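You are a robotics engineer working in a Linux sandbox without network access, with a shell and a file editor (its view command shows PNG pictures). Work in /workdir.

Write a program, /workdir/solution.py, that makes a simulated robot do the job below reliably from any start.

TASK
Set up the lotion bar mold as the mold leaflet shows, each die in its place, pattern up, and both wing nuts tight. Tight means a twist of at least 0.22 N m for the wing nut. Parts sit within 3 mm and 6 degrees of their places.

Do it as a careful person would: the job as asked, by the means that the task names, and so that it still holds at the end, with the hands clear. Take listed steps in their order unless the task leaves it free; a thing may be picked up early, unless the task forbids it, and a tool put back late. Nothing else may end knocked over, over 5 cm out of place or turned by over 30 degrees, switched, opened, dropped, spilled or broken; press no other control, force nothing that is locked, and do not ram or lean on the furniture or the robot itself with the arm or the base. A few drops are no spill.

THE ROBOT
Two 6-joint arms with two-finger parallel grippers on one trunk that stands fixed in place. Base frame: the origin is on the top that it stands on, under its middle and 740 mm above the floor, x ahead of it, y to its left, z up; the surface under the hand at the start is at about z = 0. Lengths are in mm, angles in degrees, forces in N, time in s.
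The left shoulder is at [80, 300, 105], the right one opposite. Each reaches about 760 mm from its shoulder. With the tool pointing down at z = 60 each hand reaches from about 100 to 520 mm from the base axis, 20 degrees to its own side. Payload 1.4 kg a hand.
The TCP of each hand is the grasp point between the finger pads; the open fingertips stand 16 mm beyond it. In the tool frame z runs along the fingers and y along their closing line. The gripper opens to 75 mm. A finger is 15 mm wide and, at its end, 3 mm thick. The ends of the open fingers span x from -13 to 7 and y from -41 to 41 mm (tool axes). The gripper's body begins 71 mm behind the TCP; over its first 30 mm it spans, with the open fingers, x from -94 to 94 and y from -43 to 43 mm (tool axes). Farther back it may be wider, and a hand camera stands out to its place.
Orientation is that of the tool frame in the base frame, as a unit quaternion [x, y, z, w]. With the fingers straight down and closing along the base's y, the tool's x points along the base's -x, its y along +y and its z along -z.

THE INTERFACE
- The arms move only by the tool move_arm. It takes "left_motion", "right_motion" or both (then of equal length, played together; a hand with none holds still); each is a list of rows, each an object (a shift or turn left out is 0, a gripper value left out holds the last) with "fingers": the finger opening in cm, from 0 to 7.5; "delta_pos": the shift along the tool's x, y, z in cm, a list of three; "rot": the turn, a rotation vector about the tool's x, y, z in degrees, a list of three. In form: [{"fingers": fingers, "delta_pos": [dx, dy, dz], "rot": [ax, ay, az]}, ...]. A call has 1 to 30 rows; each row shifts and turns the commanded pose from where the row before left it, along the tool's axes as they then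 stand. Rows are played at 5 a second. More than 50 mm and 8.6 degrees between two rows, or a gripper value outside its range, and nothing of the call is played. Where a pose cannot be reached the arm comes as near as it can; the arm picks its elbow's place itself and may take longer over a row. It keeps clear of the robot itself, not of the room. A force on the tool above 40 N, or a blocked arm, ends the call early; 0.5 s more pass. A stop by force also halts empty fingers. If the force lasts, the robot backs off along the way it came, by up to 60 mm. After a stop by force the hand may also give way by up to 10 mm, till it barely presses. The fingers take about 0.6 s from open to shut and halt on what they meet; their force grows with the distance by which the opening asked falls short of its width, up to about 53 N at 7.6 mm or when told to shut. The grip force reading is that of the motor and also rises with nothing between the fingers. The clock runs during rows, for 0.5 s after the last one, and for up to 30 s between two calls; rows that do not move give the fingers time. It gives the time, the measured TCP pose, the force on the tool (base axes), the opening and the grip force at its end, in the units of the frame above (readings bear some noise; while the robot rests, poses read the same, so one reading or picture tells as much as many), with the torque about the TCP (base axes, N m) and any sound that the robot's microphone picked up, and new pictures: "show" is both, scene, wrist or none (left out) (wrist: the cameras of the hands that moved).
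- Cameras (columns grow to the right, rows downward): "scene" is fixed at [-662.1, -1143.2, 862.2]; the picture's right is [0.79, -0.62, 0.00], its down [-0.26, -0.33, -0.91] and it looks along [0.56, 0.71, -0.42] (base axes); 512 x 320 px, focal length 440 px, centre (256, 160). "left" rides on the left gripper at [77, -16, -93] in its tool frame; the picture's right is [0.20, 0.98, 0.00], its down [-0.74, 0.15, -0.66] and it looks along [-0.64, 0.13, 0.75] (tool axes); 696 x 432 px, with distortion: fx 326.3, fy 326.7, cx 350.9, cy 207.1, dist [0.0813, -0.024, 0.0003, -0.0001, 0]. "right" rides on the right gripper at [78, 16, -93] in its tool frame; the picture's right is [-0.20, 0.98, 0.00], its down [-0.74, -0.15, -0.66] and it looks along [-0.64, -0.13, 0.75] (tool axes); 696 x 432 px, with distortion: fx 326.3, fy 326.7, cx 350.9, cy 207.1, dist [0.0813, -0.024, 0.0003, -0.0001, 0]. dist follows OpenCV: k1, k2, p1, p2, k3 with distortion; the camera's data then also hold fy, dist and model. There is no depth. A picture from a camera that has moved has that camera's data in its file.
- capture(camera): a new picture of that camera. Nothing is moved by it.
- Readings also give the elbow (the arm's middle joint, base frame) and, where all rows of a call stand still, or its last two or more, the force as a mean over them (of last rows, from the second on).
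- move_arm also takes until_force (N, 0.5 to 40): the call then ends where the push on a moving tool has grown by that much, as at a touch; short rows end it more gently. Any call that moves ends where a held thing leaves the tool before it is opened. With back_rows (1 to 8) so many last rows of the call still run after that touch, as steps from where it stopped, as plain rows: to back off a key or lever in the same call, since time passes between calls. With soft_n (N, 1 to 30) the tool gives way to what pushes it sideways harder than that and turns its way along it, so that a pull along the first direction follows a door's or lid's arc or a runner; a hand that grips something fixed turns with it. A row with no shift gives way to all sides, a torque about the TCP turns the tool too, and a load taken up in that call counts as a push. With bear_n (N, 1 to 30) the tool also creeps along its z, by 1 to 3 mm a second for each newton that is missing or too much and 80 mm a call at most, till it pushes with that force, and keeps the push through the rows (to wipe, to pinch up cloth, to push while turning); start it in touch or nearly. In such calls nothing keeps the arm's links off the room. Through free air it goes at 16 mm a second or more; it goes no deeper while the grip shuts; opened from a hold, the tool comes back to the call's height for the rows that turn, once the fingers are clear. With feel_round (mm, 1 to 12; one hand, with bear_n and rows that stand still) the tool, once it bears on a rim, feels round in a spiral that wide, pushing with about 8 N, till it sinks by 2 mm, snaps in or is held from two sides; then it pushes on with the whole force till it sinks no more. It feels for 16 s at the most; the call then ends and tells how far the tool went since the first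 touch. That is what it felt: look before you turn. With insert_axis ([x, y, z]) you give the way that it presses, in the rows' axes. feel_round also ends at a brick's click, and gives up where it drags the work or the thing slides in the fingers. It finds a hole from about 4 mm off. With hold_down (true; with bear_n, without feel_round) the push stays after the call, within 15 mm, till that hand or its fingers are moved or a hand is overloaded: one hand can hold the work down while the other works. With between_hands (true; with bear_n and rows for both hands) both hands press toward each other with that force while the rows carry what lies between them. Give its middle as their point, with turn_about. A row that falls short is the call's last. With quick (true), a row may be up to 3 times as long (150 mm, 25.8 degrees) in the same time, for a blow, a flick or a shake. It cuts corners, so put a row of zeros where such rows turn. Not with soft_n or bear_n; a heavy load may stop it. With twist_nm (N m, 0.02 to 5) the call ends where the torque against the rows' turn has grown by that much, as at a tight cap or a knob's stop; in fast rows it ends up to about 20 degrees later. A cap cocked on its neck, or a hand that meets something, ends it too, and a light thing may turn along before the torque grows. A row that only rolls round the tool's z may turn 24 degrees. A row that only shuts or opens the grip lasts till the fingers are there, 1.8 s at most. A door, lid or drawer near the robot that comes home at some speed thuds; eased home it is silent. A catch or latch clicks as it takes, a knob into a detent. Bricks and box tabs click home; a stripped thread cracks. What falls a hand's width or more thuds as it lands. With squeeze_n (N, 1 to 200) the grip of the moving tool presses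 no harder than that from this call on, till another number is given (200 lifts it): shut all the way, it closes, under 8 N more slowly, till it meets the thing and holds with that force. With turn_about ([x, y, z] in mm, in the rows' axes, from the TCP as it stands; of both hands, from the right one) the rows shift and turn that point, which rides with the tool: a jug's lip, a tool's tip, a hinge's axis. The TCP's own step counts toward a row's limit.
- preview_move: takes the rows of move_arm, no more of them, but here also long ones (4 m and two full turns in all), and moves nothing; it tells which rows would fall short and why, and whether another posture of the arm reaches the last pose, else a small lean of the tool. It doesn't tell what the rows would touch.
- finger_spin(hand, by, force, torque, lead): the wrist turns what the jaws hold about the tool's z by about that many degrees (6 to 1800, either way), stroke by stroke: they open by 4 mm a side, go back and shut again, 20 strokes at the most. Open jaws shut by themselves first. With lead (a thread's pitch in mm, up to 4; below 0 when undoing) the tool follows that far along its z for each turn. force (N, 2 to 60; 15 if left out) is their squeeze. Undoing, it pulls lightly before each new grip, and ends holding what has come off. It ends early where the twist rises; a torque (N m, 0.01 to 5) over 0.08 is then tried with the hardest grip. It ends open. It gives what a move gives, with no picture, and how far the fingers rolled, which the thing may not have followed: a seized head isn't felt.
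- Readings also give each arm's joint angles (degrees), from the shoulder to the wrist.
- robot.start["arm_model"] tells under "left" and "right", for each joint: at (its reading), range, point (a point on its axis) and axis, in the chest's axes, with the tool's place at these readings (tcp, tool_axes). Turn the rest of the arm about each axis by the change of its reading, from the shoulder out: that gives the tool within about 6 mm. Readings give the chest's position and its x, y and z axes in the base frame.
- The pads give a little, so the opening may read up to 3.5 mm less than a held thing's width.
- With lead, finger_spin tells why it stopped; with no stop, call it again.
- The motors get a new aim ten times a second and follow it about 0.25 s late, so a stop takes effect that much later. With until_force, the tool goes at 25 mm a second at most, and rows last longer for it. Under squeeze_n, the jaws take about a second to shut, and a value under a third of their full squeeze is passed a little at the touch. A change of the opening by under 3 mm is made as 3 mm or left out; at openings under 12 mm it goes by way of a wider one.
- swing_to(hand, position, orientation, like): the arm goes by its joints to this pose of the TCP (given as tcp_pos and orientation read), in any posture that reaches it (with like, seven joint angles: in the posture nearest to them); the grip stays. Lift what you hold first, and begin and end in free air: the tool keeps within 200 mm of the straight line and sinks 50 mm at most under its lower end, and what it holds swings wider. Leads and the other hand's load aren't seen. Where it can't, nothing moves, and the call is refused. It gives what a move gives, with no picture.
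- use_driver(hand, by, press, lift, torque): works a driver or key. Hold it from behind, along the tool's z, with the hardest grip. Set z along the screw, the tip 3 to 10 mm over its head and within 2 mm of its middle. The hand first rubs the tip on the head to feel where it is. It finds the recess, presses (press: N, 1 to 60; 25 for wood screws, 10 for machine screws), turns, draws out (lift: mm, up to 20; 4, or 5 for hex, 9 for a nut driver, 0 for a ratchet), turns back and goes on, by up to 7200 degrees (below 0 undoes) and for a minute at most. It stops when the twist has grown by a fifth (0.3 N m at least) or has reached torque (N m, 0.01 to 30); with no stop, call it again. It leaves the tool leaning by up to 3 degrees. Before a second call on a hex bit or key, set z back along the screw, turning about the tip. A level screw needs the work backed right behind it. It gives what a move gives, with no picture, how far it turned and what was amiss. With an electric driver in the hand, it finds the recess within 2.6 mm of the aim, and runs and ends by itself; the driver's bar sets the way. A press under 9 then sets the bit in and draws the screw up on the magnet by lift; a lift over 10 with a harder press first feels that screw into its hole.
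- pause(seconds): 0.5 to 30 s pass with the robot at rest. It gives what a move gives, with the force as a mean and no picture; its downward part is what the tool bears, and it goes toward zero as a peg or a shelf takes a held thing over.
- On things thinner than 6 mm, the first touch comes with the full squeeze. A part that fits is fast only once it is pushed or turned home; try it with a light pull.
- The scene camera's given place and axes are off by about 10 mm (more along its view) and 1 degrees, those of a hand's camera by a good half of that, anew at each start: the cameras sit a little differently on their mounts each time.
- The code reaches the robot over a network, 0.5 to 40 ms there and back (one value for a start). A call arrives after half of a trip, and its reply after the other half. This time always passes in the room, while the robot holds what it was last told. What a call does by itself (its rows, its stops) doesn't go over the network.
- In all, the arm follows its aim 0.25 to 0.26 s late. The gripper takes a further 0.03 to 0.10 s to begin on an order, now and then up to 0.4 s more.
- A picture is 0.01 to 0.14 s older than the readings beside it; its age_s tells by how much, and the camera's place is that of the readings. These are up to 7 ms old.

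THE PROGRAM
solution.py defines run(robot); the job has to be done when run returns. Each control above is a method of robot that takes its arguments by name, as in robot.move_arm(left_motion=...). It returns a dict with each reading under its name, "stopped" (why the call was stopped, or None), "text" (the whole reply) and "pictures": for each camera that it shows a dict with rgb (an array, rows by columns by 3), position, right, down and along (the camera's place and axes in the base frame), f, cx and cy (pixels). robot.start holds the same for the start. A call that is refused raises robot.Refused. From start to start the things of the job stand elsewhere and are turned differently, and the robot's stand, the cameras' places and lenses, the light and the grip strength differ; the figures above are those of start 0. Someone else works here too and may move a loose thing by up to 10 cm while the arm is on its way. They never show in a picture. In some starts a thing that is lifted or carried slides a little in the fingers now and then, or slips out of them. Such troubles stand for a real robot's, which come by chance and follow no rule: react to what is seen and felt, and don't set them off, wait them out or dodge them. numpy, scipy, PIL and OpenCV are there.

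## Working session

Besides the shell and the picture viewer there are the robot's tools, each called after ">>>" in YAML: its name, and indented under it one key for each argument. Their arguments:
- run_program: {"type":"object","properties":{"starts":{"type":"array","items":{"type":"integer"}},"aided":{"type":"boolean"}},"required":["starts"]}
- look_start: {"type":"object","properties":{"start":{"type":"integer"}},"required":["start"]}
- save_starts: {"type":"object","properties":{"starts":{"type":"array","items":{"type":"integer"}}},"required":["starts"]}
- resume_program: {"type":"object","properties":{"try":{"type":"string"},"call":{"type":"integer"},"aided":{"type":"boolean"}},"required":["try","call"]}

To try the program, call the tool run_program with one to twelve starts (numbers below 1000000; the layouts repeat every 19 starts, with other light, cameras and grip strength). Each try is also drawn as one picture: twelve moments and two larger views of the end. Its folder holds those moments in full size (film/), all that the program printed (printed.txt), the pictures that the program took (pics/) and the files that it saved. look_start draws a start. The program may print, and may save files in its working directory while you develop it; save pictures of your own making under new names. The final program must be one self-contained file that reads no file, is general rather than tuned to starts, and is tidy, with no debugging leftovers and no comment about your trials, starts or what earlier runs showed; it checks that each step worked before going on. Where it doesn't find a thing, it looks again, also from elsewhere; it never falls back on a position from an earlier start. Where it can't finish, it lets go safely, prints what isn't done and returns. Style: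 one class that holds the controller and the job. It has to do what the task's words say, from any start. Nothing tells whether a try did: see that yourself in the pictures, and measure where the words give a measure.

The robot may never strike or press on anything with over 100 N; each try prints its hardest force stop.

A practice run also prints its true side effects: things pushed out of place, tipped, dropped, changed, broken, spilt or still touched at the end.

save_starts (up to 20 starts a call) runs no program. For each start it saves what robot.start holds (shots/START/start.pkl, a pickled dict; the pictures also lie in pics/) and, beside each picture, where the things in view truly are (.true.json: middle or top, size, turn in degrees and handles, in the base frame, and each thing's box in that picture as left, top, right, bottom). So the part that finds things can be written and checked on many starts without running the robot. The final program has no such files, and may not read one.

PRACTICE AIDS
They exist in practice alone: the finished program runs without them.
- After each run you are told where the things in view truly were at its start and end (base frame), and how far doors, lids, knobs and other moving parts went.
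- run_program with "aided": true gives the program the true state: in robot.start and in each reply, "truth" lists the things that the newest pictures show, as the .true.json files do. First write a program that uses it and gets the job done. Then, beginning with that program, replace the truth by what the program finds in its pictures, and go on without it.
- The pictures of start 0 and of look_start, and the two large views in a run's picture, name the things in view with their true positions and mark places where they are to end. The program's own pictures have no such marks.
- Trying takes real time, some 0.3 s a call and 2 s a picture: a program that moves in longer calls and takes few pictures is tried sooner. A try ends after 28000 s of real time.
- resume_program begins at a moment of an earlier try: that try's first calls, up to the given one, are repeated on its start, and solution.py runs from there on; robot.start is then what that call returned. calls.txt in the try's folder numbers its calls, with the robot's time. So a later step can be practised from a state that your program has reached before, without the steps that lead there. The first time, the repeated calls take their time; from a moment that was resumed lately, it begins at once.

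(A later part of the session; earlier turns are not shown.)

>>> run_program:
  starts: [80,81,82,83,84,85,86,87,88,89,90]
  aided: true

```text
start 80: the program ran to its end; ended at 1298 s after 1047 calls; force stops 0; side effects: none; picture: runs/052_start80/film.png
truly, at the start (base frame, mm): mold plate middle [338.0, 135.0, 43.0], turned -155.0 degrees; honeycomb die middle [270.0, -210.0, 12.0], turned -78.0 degrees; flower die middle [289.0, -296.0, 12.0], turned -78.0 degrees; leaf die middle [251.0, -124.0, 12.0], turned -78.0 degrees; grooved side wall middle [254.0, 434.0, 28.0], turned -68.0 degrees; grooved side wall middle [319.0, 460.0, 28.0], turned -68.0 degrees; divider middle [405.0, -79.0, 25.0], turned -78.0 degrees; divider middle [419.0, -143.0, 25.0], turned -78.0 degrees; divider middle [433.0, -208.0, 25.0], turned -78.0 degrees; divider middle [447.0, -272.0, 25.0], turned -78.0 degrees; clamp frame middle [403.0, 494.0, 19.0], turned -68.0 degrees; wing nut middle [332.0, -145.0, 16.0], turned -78.0 degrees; wing nut middle [354.0, -243.0, 16.0], turned -78.0 degrees; mold die tray middle [348.0, -193.0, 7.0], turned -78.0 degrees; mold wall tray middle [333.0, 466.0, 8.0], turned -68.0 degrees; mold leaflet middle [637.0, 330.0, 133.0], turned -90.0 degrees
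truly, at the end (base frame, mm): mold plate middle [310.0, 167.0, 43.0], turned -135.0 degrees; honeycomb die middle [349.0, 207.0, 24.0], turned 45.0 degrees; flower die middle [309.0, 167.0, 24.0], turned -135.0 degrees; leaf die middle [270.0, 128.0, 24.0], turned -135.0 degrees; grooved side wall middle [293.0, 184.0, 34.0], turned -135.0 degrees; grooved side wall middle [326.0, 151.0, 34.0], turned 45.0 degrees; divider middle [369.0, 227.0, 37.0], turned 45.0 degrees; clamp frame middle [310.0, 168.0, 61.0], turned -135.0 degrees; wing nut middle [232.0, 89.0, 75.0], turned -98.0 degrees; wing nut middle [387.0, 246.0, 75.0], turned -114.0 degrees; mold die tray middle [348.0, -193.0, 7.0], turned -78.0 degrees; mold wall tray middle [333.0, 466.0, 8.0], turned -68.0 degrees; mold leaflet middle [637.0, 330.0, 133.0], turned -90.0 degrees; stick leaflet middle [637.0, -120.0, 133.0], turned -90.0 degrees
The mold is set up and both wing nuts are tight.

start 81: the program ran to its end; ended at 1361 s after 1075 calls; force stops 0; side effects: none; picture: runs/052_start81/film.png
truly, at the start (base frame, mm): mold plate middle [314.0, 98.0, 43.0], turned 47.0 degrees; honeycomb die middle [240.0, -208.0, 12.0], turned -87.0 degrees; flower die middle [244.0, -296.0, 12.0], turned -87.0 degrees; leaf die middle [236.0, -120.0, 12.0], turned -87.0 degrees; grooved side wall middle [253.0, 411.0, 28.0], turned -90.0 degrees; grooved side wall middle [323.0, 411.0, 28.0], turned -90.0 degrees; divider middle [396.0, -102.0, 25.0], turned -87.0 degrees; divider middle [399.0, -168.0, 25.0], turned -87.0 degrees; divider middle [402.0, -234.0, 25.0], turned -87.0 degrees; divider middle [405.0, -300.0, 25.0], turned -87.0 degrees; clamp frame middle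 [413.0, 412.0, 19.0], turned -90.0 degrees; wing nut middle [313.0, -155.0, 16.0], turned -87.0 degrees; wing nut middle [318.0, -255.0, 16.0], turned -87.0 degrees; mold wall tray middle [338.0, 411.0, 8.0], turned -90.0 degrees; mold die tray middle [320.0, -205.0, 7.0], turned -87.0 degrees; mold leaflet middle [600.0, 336.0, 133.0], turned -90.0 degrees
truly, at the end (base frame, mm): mold plate middle [343.0, 127.0, 43.0], turned 49.0 degrees; honeycomb die middle [306.0, 85.0, 24.0], turned -131.0 degrees; flower die middle [343.0, 127.0, 24.0], turned -132.0 degrees; leaf die middle [380.0, 169.0, 24.0], turned 48.0 degrees; grooved side wall middle [361.0, 111.0, 34.0], turned 48.0 degrees; grooved side wall middle [325.0, 143.0, 34.0], turned -131.0 degrees; divider middle [288.0, 64.0, 37.0], turned 49.0 degrees; clamp frame middle [342.0, 127.0, 61.0], turned -131.0 degrees; wing nut middle [416.0, 209.0, 75.0], turned -97.0 degrees; wing nut middle [270.0, 44.0, 75.0], turned 57.0 degrees; mold wall tray middle [338.0, 411.0, 8.0], turned -90.0 degrees; mold die tray middle [321.0, -205.0, 7.0], turned -88.0 degrees; mold leaflet middle [600.0, 336.0, 133.0], turned -90.0 degrees; stick leaflet middle [637.0, -120.0, 133.0], turned -90.0 degrees
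The mold is set up and both wing nuts are tight.

start 82: the program ran to its end; ended at 1443 s after 1094 calls; force stops 0; side effects: none; picture: runs/052_start82/film.png
truly, at the start (base frame, mm): mold plate middle [291.0, 124.0, 43.0], turned 19.0 degrees; honeycomb die middle [205.0, -248.0, 12.0], turned -94.0 degrees; flower die middle [199.0, -336.0, 12.0], turned -94.0 degrees; leaf die middle [211.0, -160.0, 12.0], turned -94.0 degrees; grooved side wall middle [194.0, 445.0, 28.0], turned -88.0 degrees; grooved side wall middle [264.0, 448.0, 28.0], turned -88.0 degrees; divider middle [371.0, -160.0, 25.0], turned -94.0 degrees; divider middle [367.0, -226.0, 25.0], turned -94.0 degrees; divider middle [362.0, -292.0, 25.0], turned -94.0 degrees; divider middle [358.0, -358.0, 25.0], turned -94.0 degrees; clamp frame middle [354.0, 451.0, 19.0], turned -88.0 degrees; wing nut middle [283.0, -203.0, 16.0], turned -94.0 degrees; wing nut middle [276.0, -303.0, 16.0], turned -94.0 degrees; mold leaflet middle [575.0, 326.0, 133.0], turned -91.0 degrees; mold die tray middle [285.0, -253.0, 7.0], turned -94.0 degrees; mold wall tray middle [279.0, 448.0, 8.0], turned -88.0 degrees
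truly, at the end (base frame, mm): mold plate middle [329.0, 141.0, 43.0], turned 49.0 degrees; honeycomb die middle [292.0, 99.0, 24.0], turned 49.0 degrees; flower die middle [329.0, 141.0, 24.0], turned -131.0 degrees; leaf die middle [366.0, 183.0, 24.0], turned 49.0 degrees; grooved side wall middle [347.0, 126.0, 34.0], turned 49.0 degrees; grooved side wall middle [312.0, 157.0, 34.0], turned -131.0 degrees; divider middle [385.0, 205.0, 37.0], turned 49.0 degrees; divider middle [311.0, 120.0, 37.0], turned 49.0 degrees; divider middle [274.0, 78.0, 37.0], turned 49.0 degrees; divider middle [348.0, 162.0, 37.0], turned 49.0 degrees; clamp frame middle [329.0, 142.0, 61.0], turned -131.0 degrees; wing nut middle [401.0, 224.0, 75.0], turned -93.0 degrees; wing nut middle [257.0, 58.0, 75.0], turned -109.0 degrees; mold die tray middle [285.0, -254.0, 7.0], turned -94.0 degrees; mold wall tray middle [279.0, 448.0, 8.0], turned -88.0 degrees; mold leaflet middle [575.0, 326.0, 133.0], turned -91.0 degrees
The mold is set up and both wing nuts are tight.

start 83: the program ran to its end; ended at 1396 s after 1097 calls; force stops 0; side effects: none; picture: runs/052_start83/film.png
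truly, at the start (base frame, mm): mold plate middle [291.0, 100.0, 43.0], turned -97.0 degrees; honeycomb die middle [237.0, -229.0, 12.0], turned -84.0 degrees; flower die middle [247.0, -317.0, 12.0], turned -84.0 degrees; leaf die middle [227.0, -142.0, 12.0], turned -84.0 degrees; grooved side wall middle [274.0, 474.0, 28.0], turned -103.0 degrees; grooved side wall middle [342.0, 458.0, 28.0], turned -103.0 degrees; divider middle [385.0, -113.0, 25.0], turned -84.0 degrees; divider middle [392.0, -179.0, 25.0], turned -84.0 degrees; divider middle [400.0, -244.0, 25.0], turned -84.0 degrees; divider middle [407.0, -310.0, 25.0], turned -84.0 degrees; clamp frame middle [430.0, 437.0, 19.0], turned -103.0 degrees; wing nut middle [306.0, -171.0, 16.0], turned -84.0 degrees; wing nut middle [317.0, -271.0, 16.0], turned -84.0 degrees; mold die tray middle [317.0, -220.0, 7.0], turned -84.0 degrees; mold wall tray middle [357.0, 454.0, 8.0], turned -103.0 degrees; mold leaflet middle [637.0, 330.0, 133.0], turned -90.0 degrees
truly, at the end (base frame, mm): mold plate middle [332.0, 150.0, 43.0], turned -110.0 degrees; honeycomb die middle [350.0, 202.0, 24.0], turned -110.0 degrees; flower die middle [331.0, 150.0, 24.0], turned 70.0 degrees; leaf die middle [312.0, 97.0, 24.0], turned -110.0 degrees; grooved side wall middle [309.0, 158.0, 34.0], turned -110.0 degrees; grooved side wall middle [354.0, 142.0, 34.0], turned 70.0 degrees; divider middle [341.0, 176.0, 37.0], turned 70.0 degrees; clamp frame middle [331.0, 150.0, 61.0], turned -110.0 degrees; wing nut middle [294.0, 46.0, 75.0], turned -69.0 degrees; wing nut middle [369.0, 253.0, 75.0], turned -83.0 degrees; mold die tray middle [317.0, -220.0, 7.0], turned -84.0 degrees; mold wall tray middle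 [357.0, 454.0, 8.0], turned -103.0 degrees; mold leaflet middle [637.0, 330.0, 133.0], turned -90.0 degrees; stick leaflet middle [637.0, -120.0, 133.0], turned -90.0 degrees
The mold is set up and both wing nuts are tight.

start 84: the program ran to its end; ended at 1325 s after 1069 calls; force stops 0; side effects: none; picture: runs/052_start84/film.png
truly, at the start (base frame, mm): mold plate middle [266.0, 131.0, 43.0], turned -144.0 degrees; honeycomb die middle [256.0, -190.0, 12.0], turned -104.0 degrees; flower die middle [235.0, -275.0, 12.0], turned -104.0 degrees; leaf die middle [278.0, -104.0, 12.0], turned -104.0 degrees; grooved side wall middle [278.0, 471.0, 28.0], turned -102.0 degrees; grooved side wall middle [347.0, 457.0, 28.0], turned -102.0 degrees; divider middle [436.0, -133.0, 25.0], turned -104.0 degrees; divider middle [420.0, -197.0, 25.0], turned -104.0 degrees; divider middle [403.0, -261.0, 25.0], turned -104.0 degrees; divider middle [387.0, -325.0, 25.0], turned -104.0 degrees; clamp frame middle [435.0, 439.0, 19.0], turned -102.0 degrees; wing nut middle [341.0, -160.0, 16.0], turned -104.0 degrees; wing nut middle [317.0, -257.0, 16.0], turned -104.0 degrees; mold die tray middle [334.0, -209.0, 7.0], turned -104.0 degrees; mold wall tray middle [362.0, 454.0, 8.0], turned -102.0 degrees; mold leaflet middle [636.0, 345.0, 133.0], turned -90.0 degrees
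truly, at the end (base frame, mm): mold plate middle [315.0, 156.0, 43.0], turned -121.0 degrees; honeycomb die middle [343.0, 204.0, 24.0], turned 59.0 degrees; flower die middle [314.0, 156.0, 24.0], turned 59.0 degrees; leaf die middle [286.0, 108.0, 24.0], turned -121.0 degrees; grooved side wall middle [294.0, 168.0, 34.0], turned -121.0 degrees; grooved side wall middle [335.0, 144.0, 34.0], turned 59.0 degrees; divider middle [300.0, 132.0, 37.0], turned 59.0 degrees; divider middle [329.0, 180.0, 37.0], turned 59.0 degrees; divider middle [357.0, 228.0, 37.0], turned 59.0 degrees; clamp frame middle [314.0, 157.0, 61.0], turned -121.0 degrees; wing nut middle [258.0, 61.0, 75.0], turned -117.0 degrees; wing nut middle [371.0, 251.0, 75.0], turned -121.0 degrees; mold die tray middle [334.0, -209.0, 7.0], turned -104.0 degrees; mold wall tray middle [362.0, 454.0, 8.0], turned -102.0 degrees; mold leaflet middle [636.0, 345.0, 133.0], turned -90.0 degrees; stick leaflet middle [637.0, -120.0, 133.0], turned -90.0 degrees
The mold is set up and both wing nuts are tight.

start 85: the program ran to its end; ended at 1343 s after 1059 calls; force stops 0; side effects: none; picture: runs/052_start85/film.png
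truly, at the start (base frame, mm): mold plate middle [359.0, 164.0, 43.0], turned 27.0 degrees; honeycomb die middle [259.0, -165.0, 12.0], turned -74.0 degrees; flower die middle [283.0, -250.0, 12.0], turned -74.0 degrees; leaf die middle [236.0, -81.0, 12.0], turned -74.0 degrees; grooved side wall middle [271.0, 470.0, 28.0], turned -84.0 degrees; grooved side wall middle [341.0, 477.0, 28.0], turned -84.0 degrees; divider middle [387.0, -27.0, 25.0], turned -74.0 degrees; divider middle [404.0, -90.0, 25.0], turned -74.0 degrees; divider middle [422.0, -154.0, 25.0], turned -74.0 degrees; divider middle [440.0, -217.0, 25.0], turned -74.0 degrees; clamp frame middle [430.0, 487.0, 19.0], turned -84.0 degrees; wing nut middle [318.0, -97.0, 16.0], turned -74.0 degrees; wing nut middle [345.0, -193.0, 16.0], turned -74.0 degrees; mold die tray middle [336.0, -144.0, 7.0], turned -74.0 degrees; mold wall tray middle [356.0, 479.0, 8.0], turned -84.0 degrees; mold leaflet middle [627.0, 374.0, 133.0], turned -92.0 degrees
truly, at the end (base frame, mm): mold plate middle [344.0, 178.0, 43.0], turned 57.0 degrees; honeycomb die middle [313.0, 131.0, 24.0], turned -123.0 degrees; flower die middle [344.0, 178.0, 24.0], turned -123.0 degrees; leaf die middle [374.0, 225.0, 24.0], turned 57.0 degrees; grooved side wall middle [364.0, 165.0, 34.0], turned 57.0 degrees; grooved side wall middle [324.0, 191.0, 34.0], turned -123.0 degrees; divider middle [298.0, 107.0, 37.0], turned 57.0 degrees; clamp frame middle [344.0, 178.0, 61.0], turned -123.0 degrees; wing nut middle [404.0, 270.0, 75.0], turned -95.0 degrees; wing nut middle [284.0, 86.0, 75.0], turned 87.0 degrees; mold wall tray middle [356.0, 479.0, 8.0], turned -84.0 degrees; mold die tray middle [336.0, -144.0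, 7.0], turned -74.0 degrees; mold leaflet middle [627.0, 374.0, 133.0], turned -92.0 degrees; stick leaflet middle [637.0, -70.0, 133.0], turned -90.0 degrees
The mold is set up and both wing nuts are tight.

start 86: the program ran to its end; ended at 1352 s after 1075 calls; force stops 0; side effects: none; picture: runs/052_start86/film.png
truly, at the start (base frame, mm): mold plate middle [377.0, 133.0, 43.0], turned 34.0 degrees; honeycomb die middle [237.0, -183.0, 12.0], turned -94.0 degrees; flower die middle [232.0, -270.0, 12.0], turned -94.0 degrees; leaf die middle [243.0, -95.0, 12.0], turned -94.0 degrees; grooved side wall middle [220.0, 506.0, 28.0], turned -91.0 degrees; grooved side wall middle [290.0, 504.0, 28.0], turned -91.0 degrees; divider middle [403.0, -94.0, 25.0], turned -94.0 degrees; divider middle [399.0, -159.0, 25.0], turned -94.0 degrees; divider middle [395.0, -225.0, 25.0], turned -94.0 degrees; divider middle [391.0, -291.0, 25.0], turned -94.0 degrees; clamp frame middle [380.0, 502.0, 19.0], turned -91.0 degrees; wing nut middle [315.0, -137.0, 16.0], turned -94.0 degrees; wing nut middle [309.0, -237.0, 16.0], turned -94.0 degrees; mold die tray middle [317.0, -188.0, 7.0], turned -94.0 degrees; mold leaflet middle [637.0, 380.0, 133.0], turned -90.0 degrees; mold wall tray middle [305.0, 504.0, 8.0], turned -91.0 degrees
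truly, at the end (base frame, mm): mold plate middle [351.0, 203.0, 43.0], turned 65.0 degrees; honeycomb die middle [326.0, 153.0, 24.0], turned -115.0 degrees; flower die middle [350.0, 204.0, 24.0], turned 65.0 degrees; leaf die middle [374.0, 254.0, 24.0], turned 65.0 degrees; grooved side wall middle [372.0, 193.0, 34.0], turned 64.0 degrees; grooved side wall middle [329.0, 213.0, 34.0], turned -115.0 degrees; divider middle [314.0, 127.0, 37.0], turned 65.0 degrees; clamp frame middle [350.0, 203.0, 61.0], turned -115.0 degrees; wing nut middle [398.0, 303.0, 75.0], turned -79.0 degrees; wing nut middle [303.0, 104.0, 75.0], turned -109.0 degrees; mold die tray middle [317.0, -188.0, 7.0], turned -94.0 degrees; mold wall tray middle [305.0, 504.0, 8.0], turned -91.0 degrees; mold leaflet middle [637.0, 380.0, 133.0], turned -90.0 degrees; stick leaflet middle [637.0, -70.0, 133.0], turned -90.0 degrees
The mold is set up and both wing nuts are tight.

start 87: the program ran to its end; ended at 1311 s after 1048 calls; force stops 0; side effects: none; picture: runs/052_start87/film.png
truly, at the start (base frame, mm): mold plate middle [337.0, 156.0, 43.0], turned -158.0 degrees; honeycomb die middle [261.0, -197.0, 12.0], turned -109.0 degrees; flower die middle [232.0, -280.0, 12.0], turned -109.0 degrees; leaf die middle [290.0, -114.0, 12.0], turned -109.0 degrees; grooved side wall middle [225.0, 457.0, 28.0], turned -102.0 degrees; grooved side wall middle [293.0, 442.0, 28.0], turned -102.0 degrees; divider middle [445.0, -157.0, 25.0], turned -109.0 degrees; divider middle [423.0, -219.0, 25.0], turned -109.0 degrees; divider middle [401.0, -281.0, 25.0], turned -109.0 degrees; divider middle [379.0, -344.0, 25.0], turned -109.0 degrees; clamp frame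 middle [381.0, 423.0, 19.0], turned -102.0 degrees; wing nut middle [315.0, -269.0, 16.0], turned -109.0 degrees; mold die tray middle [337.0, -224.0, 7.0], turned -109.0 degrees; mold wall tray middle [308.0, 439.0, 8.0], turned -102.0 degrees; mold leaflet middle [599.0, 395.0, 133.0], turned -92.0 degrees; stick leaflet middle [637.0, -120.0, 133.0], turned -90.0 degrees
truly, at the end (base frame, mm): mold plate middle [341.0, 126.0, 43.0], turned -132.0 degrees; honeycomb die middle [378.0, 167.0, 24.0], turned 48.0 degrees; grooved side wall middle [323.0, 142.0, 34.0], turned -132.0 degrees; grooved side wall middle [358.0, 110.0, 34.0], turned 48.0 degrees; divider middle [321.0, 105.0, 37.0], turned 48.0 degrees; divider middle [360.0, 146.0, 37.0], turned 47.0 degrees; divider middle [397.0, 188.0, 37.0], turned 47.0 degrees; clamp frame middle [340.0, 126.0, 61.0], turned -132.0 degrees; wing nut middle [414.0, 207.0, 75.0], turned -102.0 degrees; mold die tray middle [337.0, -224.0, 7.0], turned -109.0 degrees; mold wall tray middle [308.0, 439.0, 8.0], turned -102.0 degrees; mold leaflet middle [599.0, 395.0, 133.0], turned -92.0 degrees; stick leaflet middle [637.0, -120.0, 133.0], turned -90.0 degrees
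The mold is set up and both wing nuts are tight.

start 88: the program ran to its end; ended at 1395 s after 1065 calls; force stops 0; side effects: none; picture: runs/052_start88/film.png
truly, at the start (base frame, mm): mold plate middle [371.0, 174.0, 43.0], turned -164.0 degrees; honeycomb die middle [266.0, -92.0, 12.0], turned -99.0 degrees; flower die middle [252.0, -179.0, 12.0], turned -99.0 degrees; leaf die middle [279.0, -5.0, 12.0], turned -99.0 degrees; divider middle [439.0, -19.0, 25.0], turned -99.0 degrees; divider middle [429.0, -84.0, 25.0], turned -99.0 degrees; divider middle [419.0, -149.0, 25.0], turned -99.0 degrees; divider middle [408.0, -215.0, 25.0], turned -99.0 degrees; clamp frame middle [390.0, 529.0, 19.0], turned -117.0 degrees; wing nut middle [347.0, -54.0, 16.0], turned -99.0 degrees; wing nut middle [332.0, -153.0, 16.0], turned -99.0 degrees; mold die tray middle [345.0, -104.0, 7.0], turned -99.0 degrees; mold leaflet middle [625.0, 458.0, 133.0], turned -89.0 degrees; mold wall tray middle [324.0, 564.0, 8.0], turned -117.0 degrees; stick leaflet middle [637.0, -20.0, 133.0], turned -90.0 degrees; box leaflet middle [637.0, -620.0, 133.0], turned -90.0 degrees
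truly, at the end (base frame, mm): mold plate middle [365.0, 198.0, 43.0], turned -118.0 degrees; honeycomb die middle [391.0, 248.0, 24.0], turned 62.0 degrees; flower die middle [365.0, 198.0, 24.0], turned 62.0 degrees; leaf die middle [339.0, 149.0, 24.0], turned -118.0 degrees; grooved side wall middle [386.0, 188.0, 34.0], turned 62.0 degrees; grooved side wall middle [344.0, 210.0, 34.0], turned -118.0 degrees; divider middle [378.0, 224.0, 37.0], turned 62.0 degrees; divider middle [352.0, 173.0, 37.0], turned 62.0 degrees; divider middle [404.0, 273.0, 37.0], turned 62.0 degrees; clamp frame middle [365.0, 199.0, 61.0], turned -118.0 degrees; wing nut middle [314.0, 101.0, 75.0], turned -78.0 degrees; wing nut middle [416.0, 296.0, 75.0], turned -81.0 degrees; mold die tray middle [345.0, -104.0, 7.0], turned -99.0 degrees; mold wall tray middle [324.0, 564.0, 8.0], turned -117.0 degrees; mold leaflet middle [625.0, 458.0, 133.0], turned -89.0 degrees; stick leaflet middle [637.0, -20.0, 133.0], turned -90.0 degrees
The mold is set up and both wing nuts are tight.

start 89: the program ran to its end; ended at 1395 s after 1085 calls; force stops 0; side effects: none; picture: runs/052_start89/film.png
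truly, at the start (base frame, mm): mold plate middle [342.0, 95.0, 43.0], turned -39.0 degrees; honeycomb die middle [249.0, -224.0, 12.0], turned -86.0 degrees; flower die middle [255.0, -312.0, 12.0], turned -86.0 degrees; leaf die middle [243.0, -137.0, 12.0], turned -86.0 degrees; grooved side wall middle [247.0, 435.0, 28.0], turned -75.0 degrees; grooved side wall middle [315.0, 453.0, 28.0], turned -75.0 degrees; divider middle [402.0, -115.0, 25.0], turned -86.0 degrees; divider middle [407.0, -181.0, 25.0], turned -86.0 degrees; divider middle [411.0, -246.0, 25.0], turned -86.0 degrees; divider middle [416.0, -312.0, 25.0], turned -86.0 degrees; clamp frame middle [402.0, 475.0, 19.0], turned -75.0 degrees; wing nut middle [321.0, -169.0, 16.0], turned -86.0 degrees; wing nut middle [327.0, -269.0, 16.0], turned -86.0 degrees; mold die tray middle [329.0, -219.0, 7.0], turned -86.0 degrees; mold wall tray middle [329.0, 456.0, 8.0], turned -75.0 degrees; mold leaflet middle [623.0, 322.0, 133.0], turned -88.0 degrees
truly, at the end (base frame, mm): mold plate middle [374.0, 165.0, 43.0], turned -111.0 degrees; honeycomb die middle [394.0, 217.0, 24.0], turned 69.0 degrees; flower die middle [374.0, 165.0, 24.0], turned -111.0 degrees; leaf die middle [354.0, 112.0, 24.0], turned -111.0 degrees; grooved side wall middle [352.0, 173.0, 34.0], turned -111.0 degrees; grooved side wall middle [396.0, 157.0, 34.0], turned 69.0 degrees; divider middle [404.0, 243.0, 37.0], turned 69.0 degrees; clamp frame middle [374.0, 165.0, 61.0], turned -111.0 degrees; wing nut middle [335.0, 62.0, 75.0], turned -69.0 degrees; wing nut middle [413.0, 268.0, 75.0], turned 103.0 degrees; mold die tray middle [329.0, -219.0, 7.0], turned -86.0 degrees; mold wall tray middle [329.0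, 456.0, 8.0], turned -75.0 degrees; mold leaflet middle [623.0, 322.0, 133.0], turned -88.0 degrees; stick leaflet middle [637.0, -120.0, 133.0], turned -90.0 degrees
The mold is set up and both wing nuts are tight.

start 90: the program ran to its end; ended at 1315 s after 1031 calls; force stops 0; side effects: none; picture: runs/052_start90/film.png
truly, at the start (base frame, mm): mold plate middle [319.0, 139.0, 43.0], turned -145.0 degrees; honeycomb die middle [279.0, -142.0, 12.0], turned -91.0 degrees; flower die middle [278.0, -230.0, 12.0], turned -91.0 degrees; grooved side wall middle [230.0, 424.0, 28.0], turned -73.0 degrees; grooved side wall middle [297.0, 444.0, 28.0], turned -73.0 degrees; divider middle [440.0, -44.0, 25.0], turned -91.0 degrees; divider middle [439.0, -110.0, 25.0], turned -91.0 degrees; divider middle [439.0, -176.0, 25.0], turned -91.0 degrees; divider middle [438.0, -242.0, 25.0], turned -91.0 degrees; clamp frame middle [383.0, 469.0, 19.0], turned -73.0 degrees; wing nut middle [354.0, -92.0, 16.0], turned -91.0 degrees; wing nut middle [353.0, -192.0, 16.0], turned -91.0 degrees; mold die tray middle [359.0, -142.0, 7.0], turned -91.0 degrees; mold wall tray middle [311.0, 448.0, 8.0], turned -73.0 degrees; mold leaflet middle [605.0, 450.0, 133.0], turned -89.0 degrees; stick leaflet middle [637.0, -70.0, 133.0], turned -90.0 degrees
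truly, at the end (base frame, mm): mold plate middle [292.0, 157.0, 43.0], turned -129.0 degrees; honeycomb die middle [327.0, 200.0, 24.0], turned 51.0 degrees; grooved side wall middle [274.0, 172.0, 34.0], turned -130.0 degrees; grooved side wall middle [310.0, 142.0, 34.0], turned 50.0 degrees; divider middle [345.0, 222.0, 37.0], turned 50.0 degrees; clamp frame middle [292.0, 158.0, 61.0], turned -129.0 degrees; wing nut middle [362.0, 242.0, 75.0], turned -96.0 degrees; mold wall tray middle [311.0, 448.0, 8.0], turned -73.0 degrees; mold die tray middle [359.0, -143.0, 7.0], turned -91.0 degrees; mold leaflet middle [605.0, 450.0, 133.0], turned -89.0 degrees; stick leaflet middle [637.0, -70.0, 133.0], turned -90.0 degrees
The mold is set up and both wing nuts are tight.
```

```bash
cd /workdir; grep -c "" runs/052_*/dev.txt | head -20; grep "TROUBLE\|LEANING\|STRAY\|HALT.*force\|Traceback" runs/052_*/dev.txt | head -30; cd dev; python3 chk.py $(cd ../runs; ls -d 052_*)
```

```text
runs/052_start80/dev.txt:573
runs/052_start81/dev.txt:582
runs/052_start82/dev.txt:588
runs/052_start83/dev.txt:588
runs/052_start84/dev.txt:604
runs/052_start85/dev.txt:573
runs/052_start86/dev.txt:604
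runs/052_start87/dev.txt:583
runs/052_start88/dev.txt:595
runs/052_start89/dev.txt:601
runs/052_start90/dev.txt:580
052_start80 12 worst mm 1.4 ('wing nut', 0) yaw 0 div [0, 0, 0, 0] walls [0, 0] tilt 0
052_start81 12 worst mm 1.3 ('wing nut', 1) yaw 1 div [0, 0, 0, -1] walls [-1, 0] tilt 0
052_start82 12 worst mm 1.0 ('clamp frame', 0) yaw 0 div [0, 0, 0, 0] walls [0, 0] tilt 0
052_start83 12 worst mm 1.6 ('honeycomb die', 0) yaw 0 div [0, 0, 0, 0] walls [0, 0] tilt 0
052_start84 12 worst mm 1.7 ('divider', 0) yaw 0 div [0, 0, 0, 0] walls [0, 0] tilt 0
052_start85 12 worst mm 0.8 ('leaf die', 0) yaw 0 div [0, 0, -1, -1] walls [0, 0] tilt 0
052_start86 12 worst mm 1.7 ('wing nut', 0) yaw 0 div [0, 0, -1, -1] walls [-1, 0] tilt 0
052_start87 12 worst mm 1.6 ('divider', 3) yaw 1 div [-1, -1, 0, 0] walls [0, 0] tilt 0
052_start88 12 worst mm 1.8 ('divider', 3) yaw 0 div [0, 0, 0, 0] walls [0, 0] tilt 0
052_start89 12 worst mm 1.0 ('divider', 0) yaw 0 div [0, 0, 0, 0] walls [0, 0] tilt 0
052_start90 12 worst mm 1.9 ('divider', 3) yaw 0 div [-1, -1, -1, 0] walls [-1, -1] tilt 0
```

```bash
cd /workdir; cat build.sh; ./build.sh; wc solution.py; awk 'length>120' solution.py | head; grep -n "open(\|say(\|state(\|checkpoint\|# dev\|truth\|import " solution.py
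```

```text
#!/bin/sh
cd /workdir
if [ -n "$1" ]; then cat src/[a-y]_*.py dev/hook.py "$@" > solution.py
else cat src/[a-z]_*.py | grep -vE '^\s*(say\(|state\(|checkpoint\(|if halted: say\()|# dev$' > solution.py; fi
python3 -c "import solution"
  1895  12868 101652 solution.py
8:from collections import namedtuple
9:from contextlib import suppress
10:from functools import cache, partial
11:from itertools import combinations, islice, product
12:from types import SimpleNamespace
14:import cv2
15:import numpy as np
16:from numpy.linalg import inv, norm
17:from scipy.optimize import least_squares
18:from scipy.spatial.transform import Rotation
```

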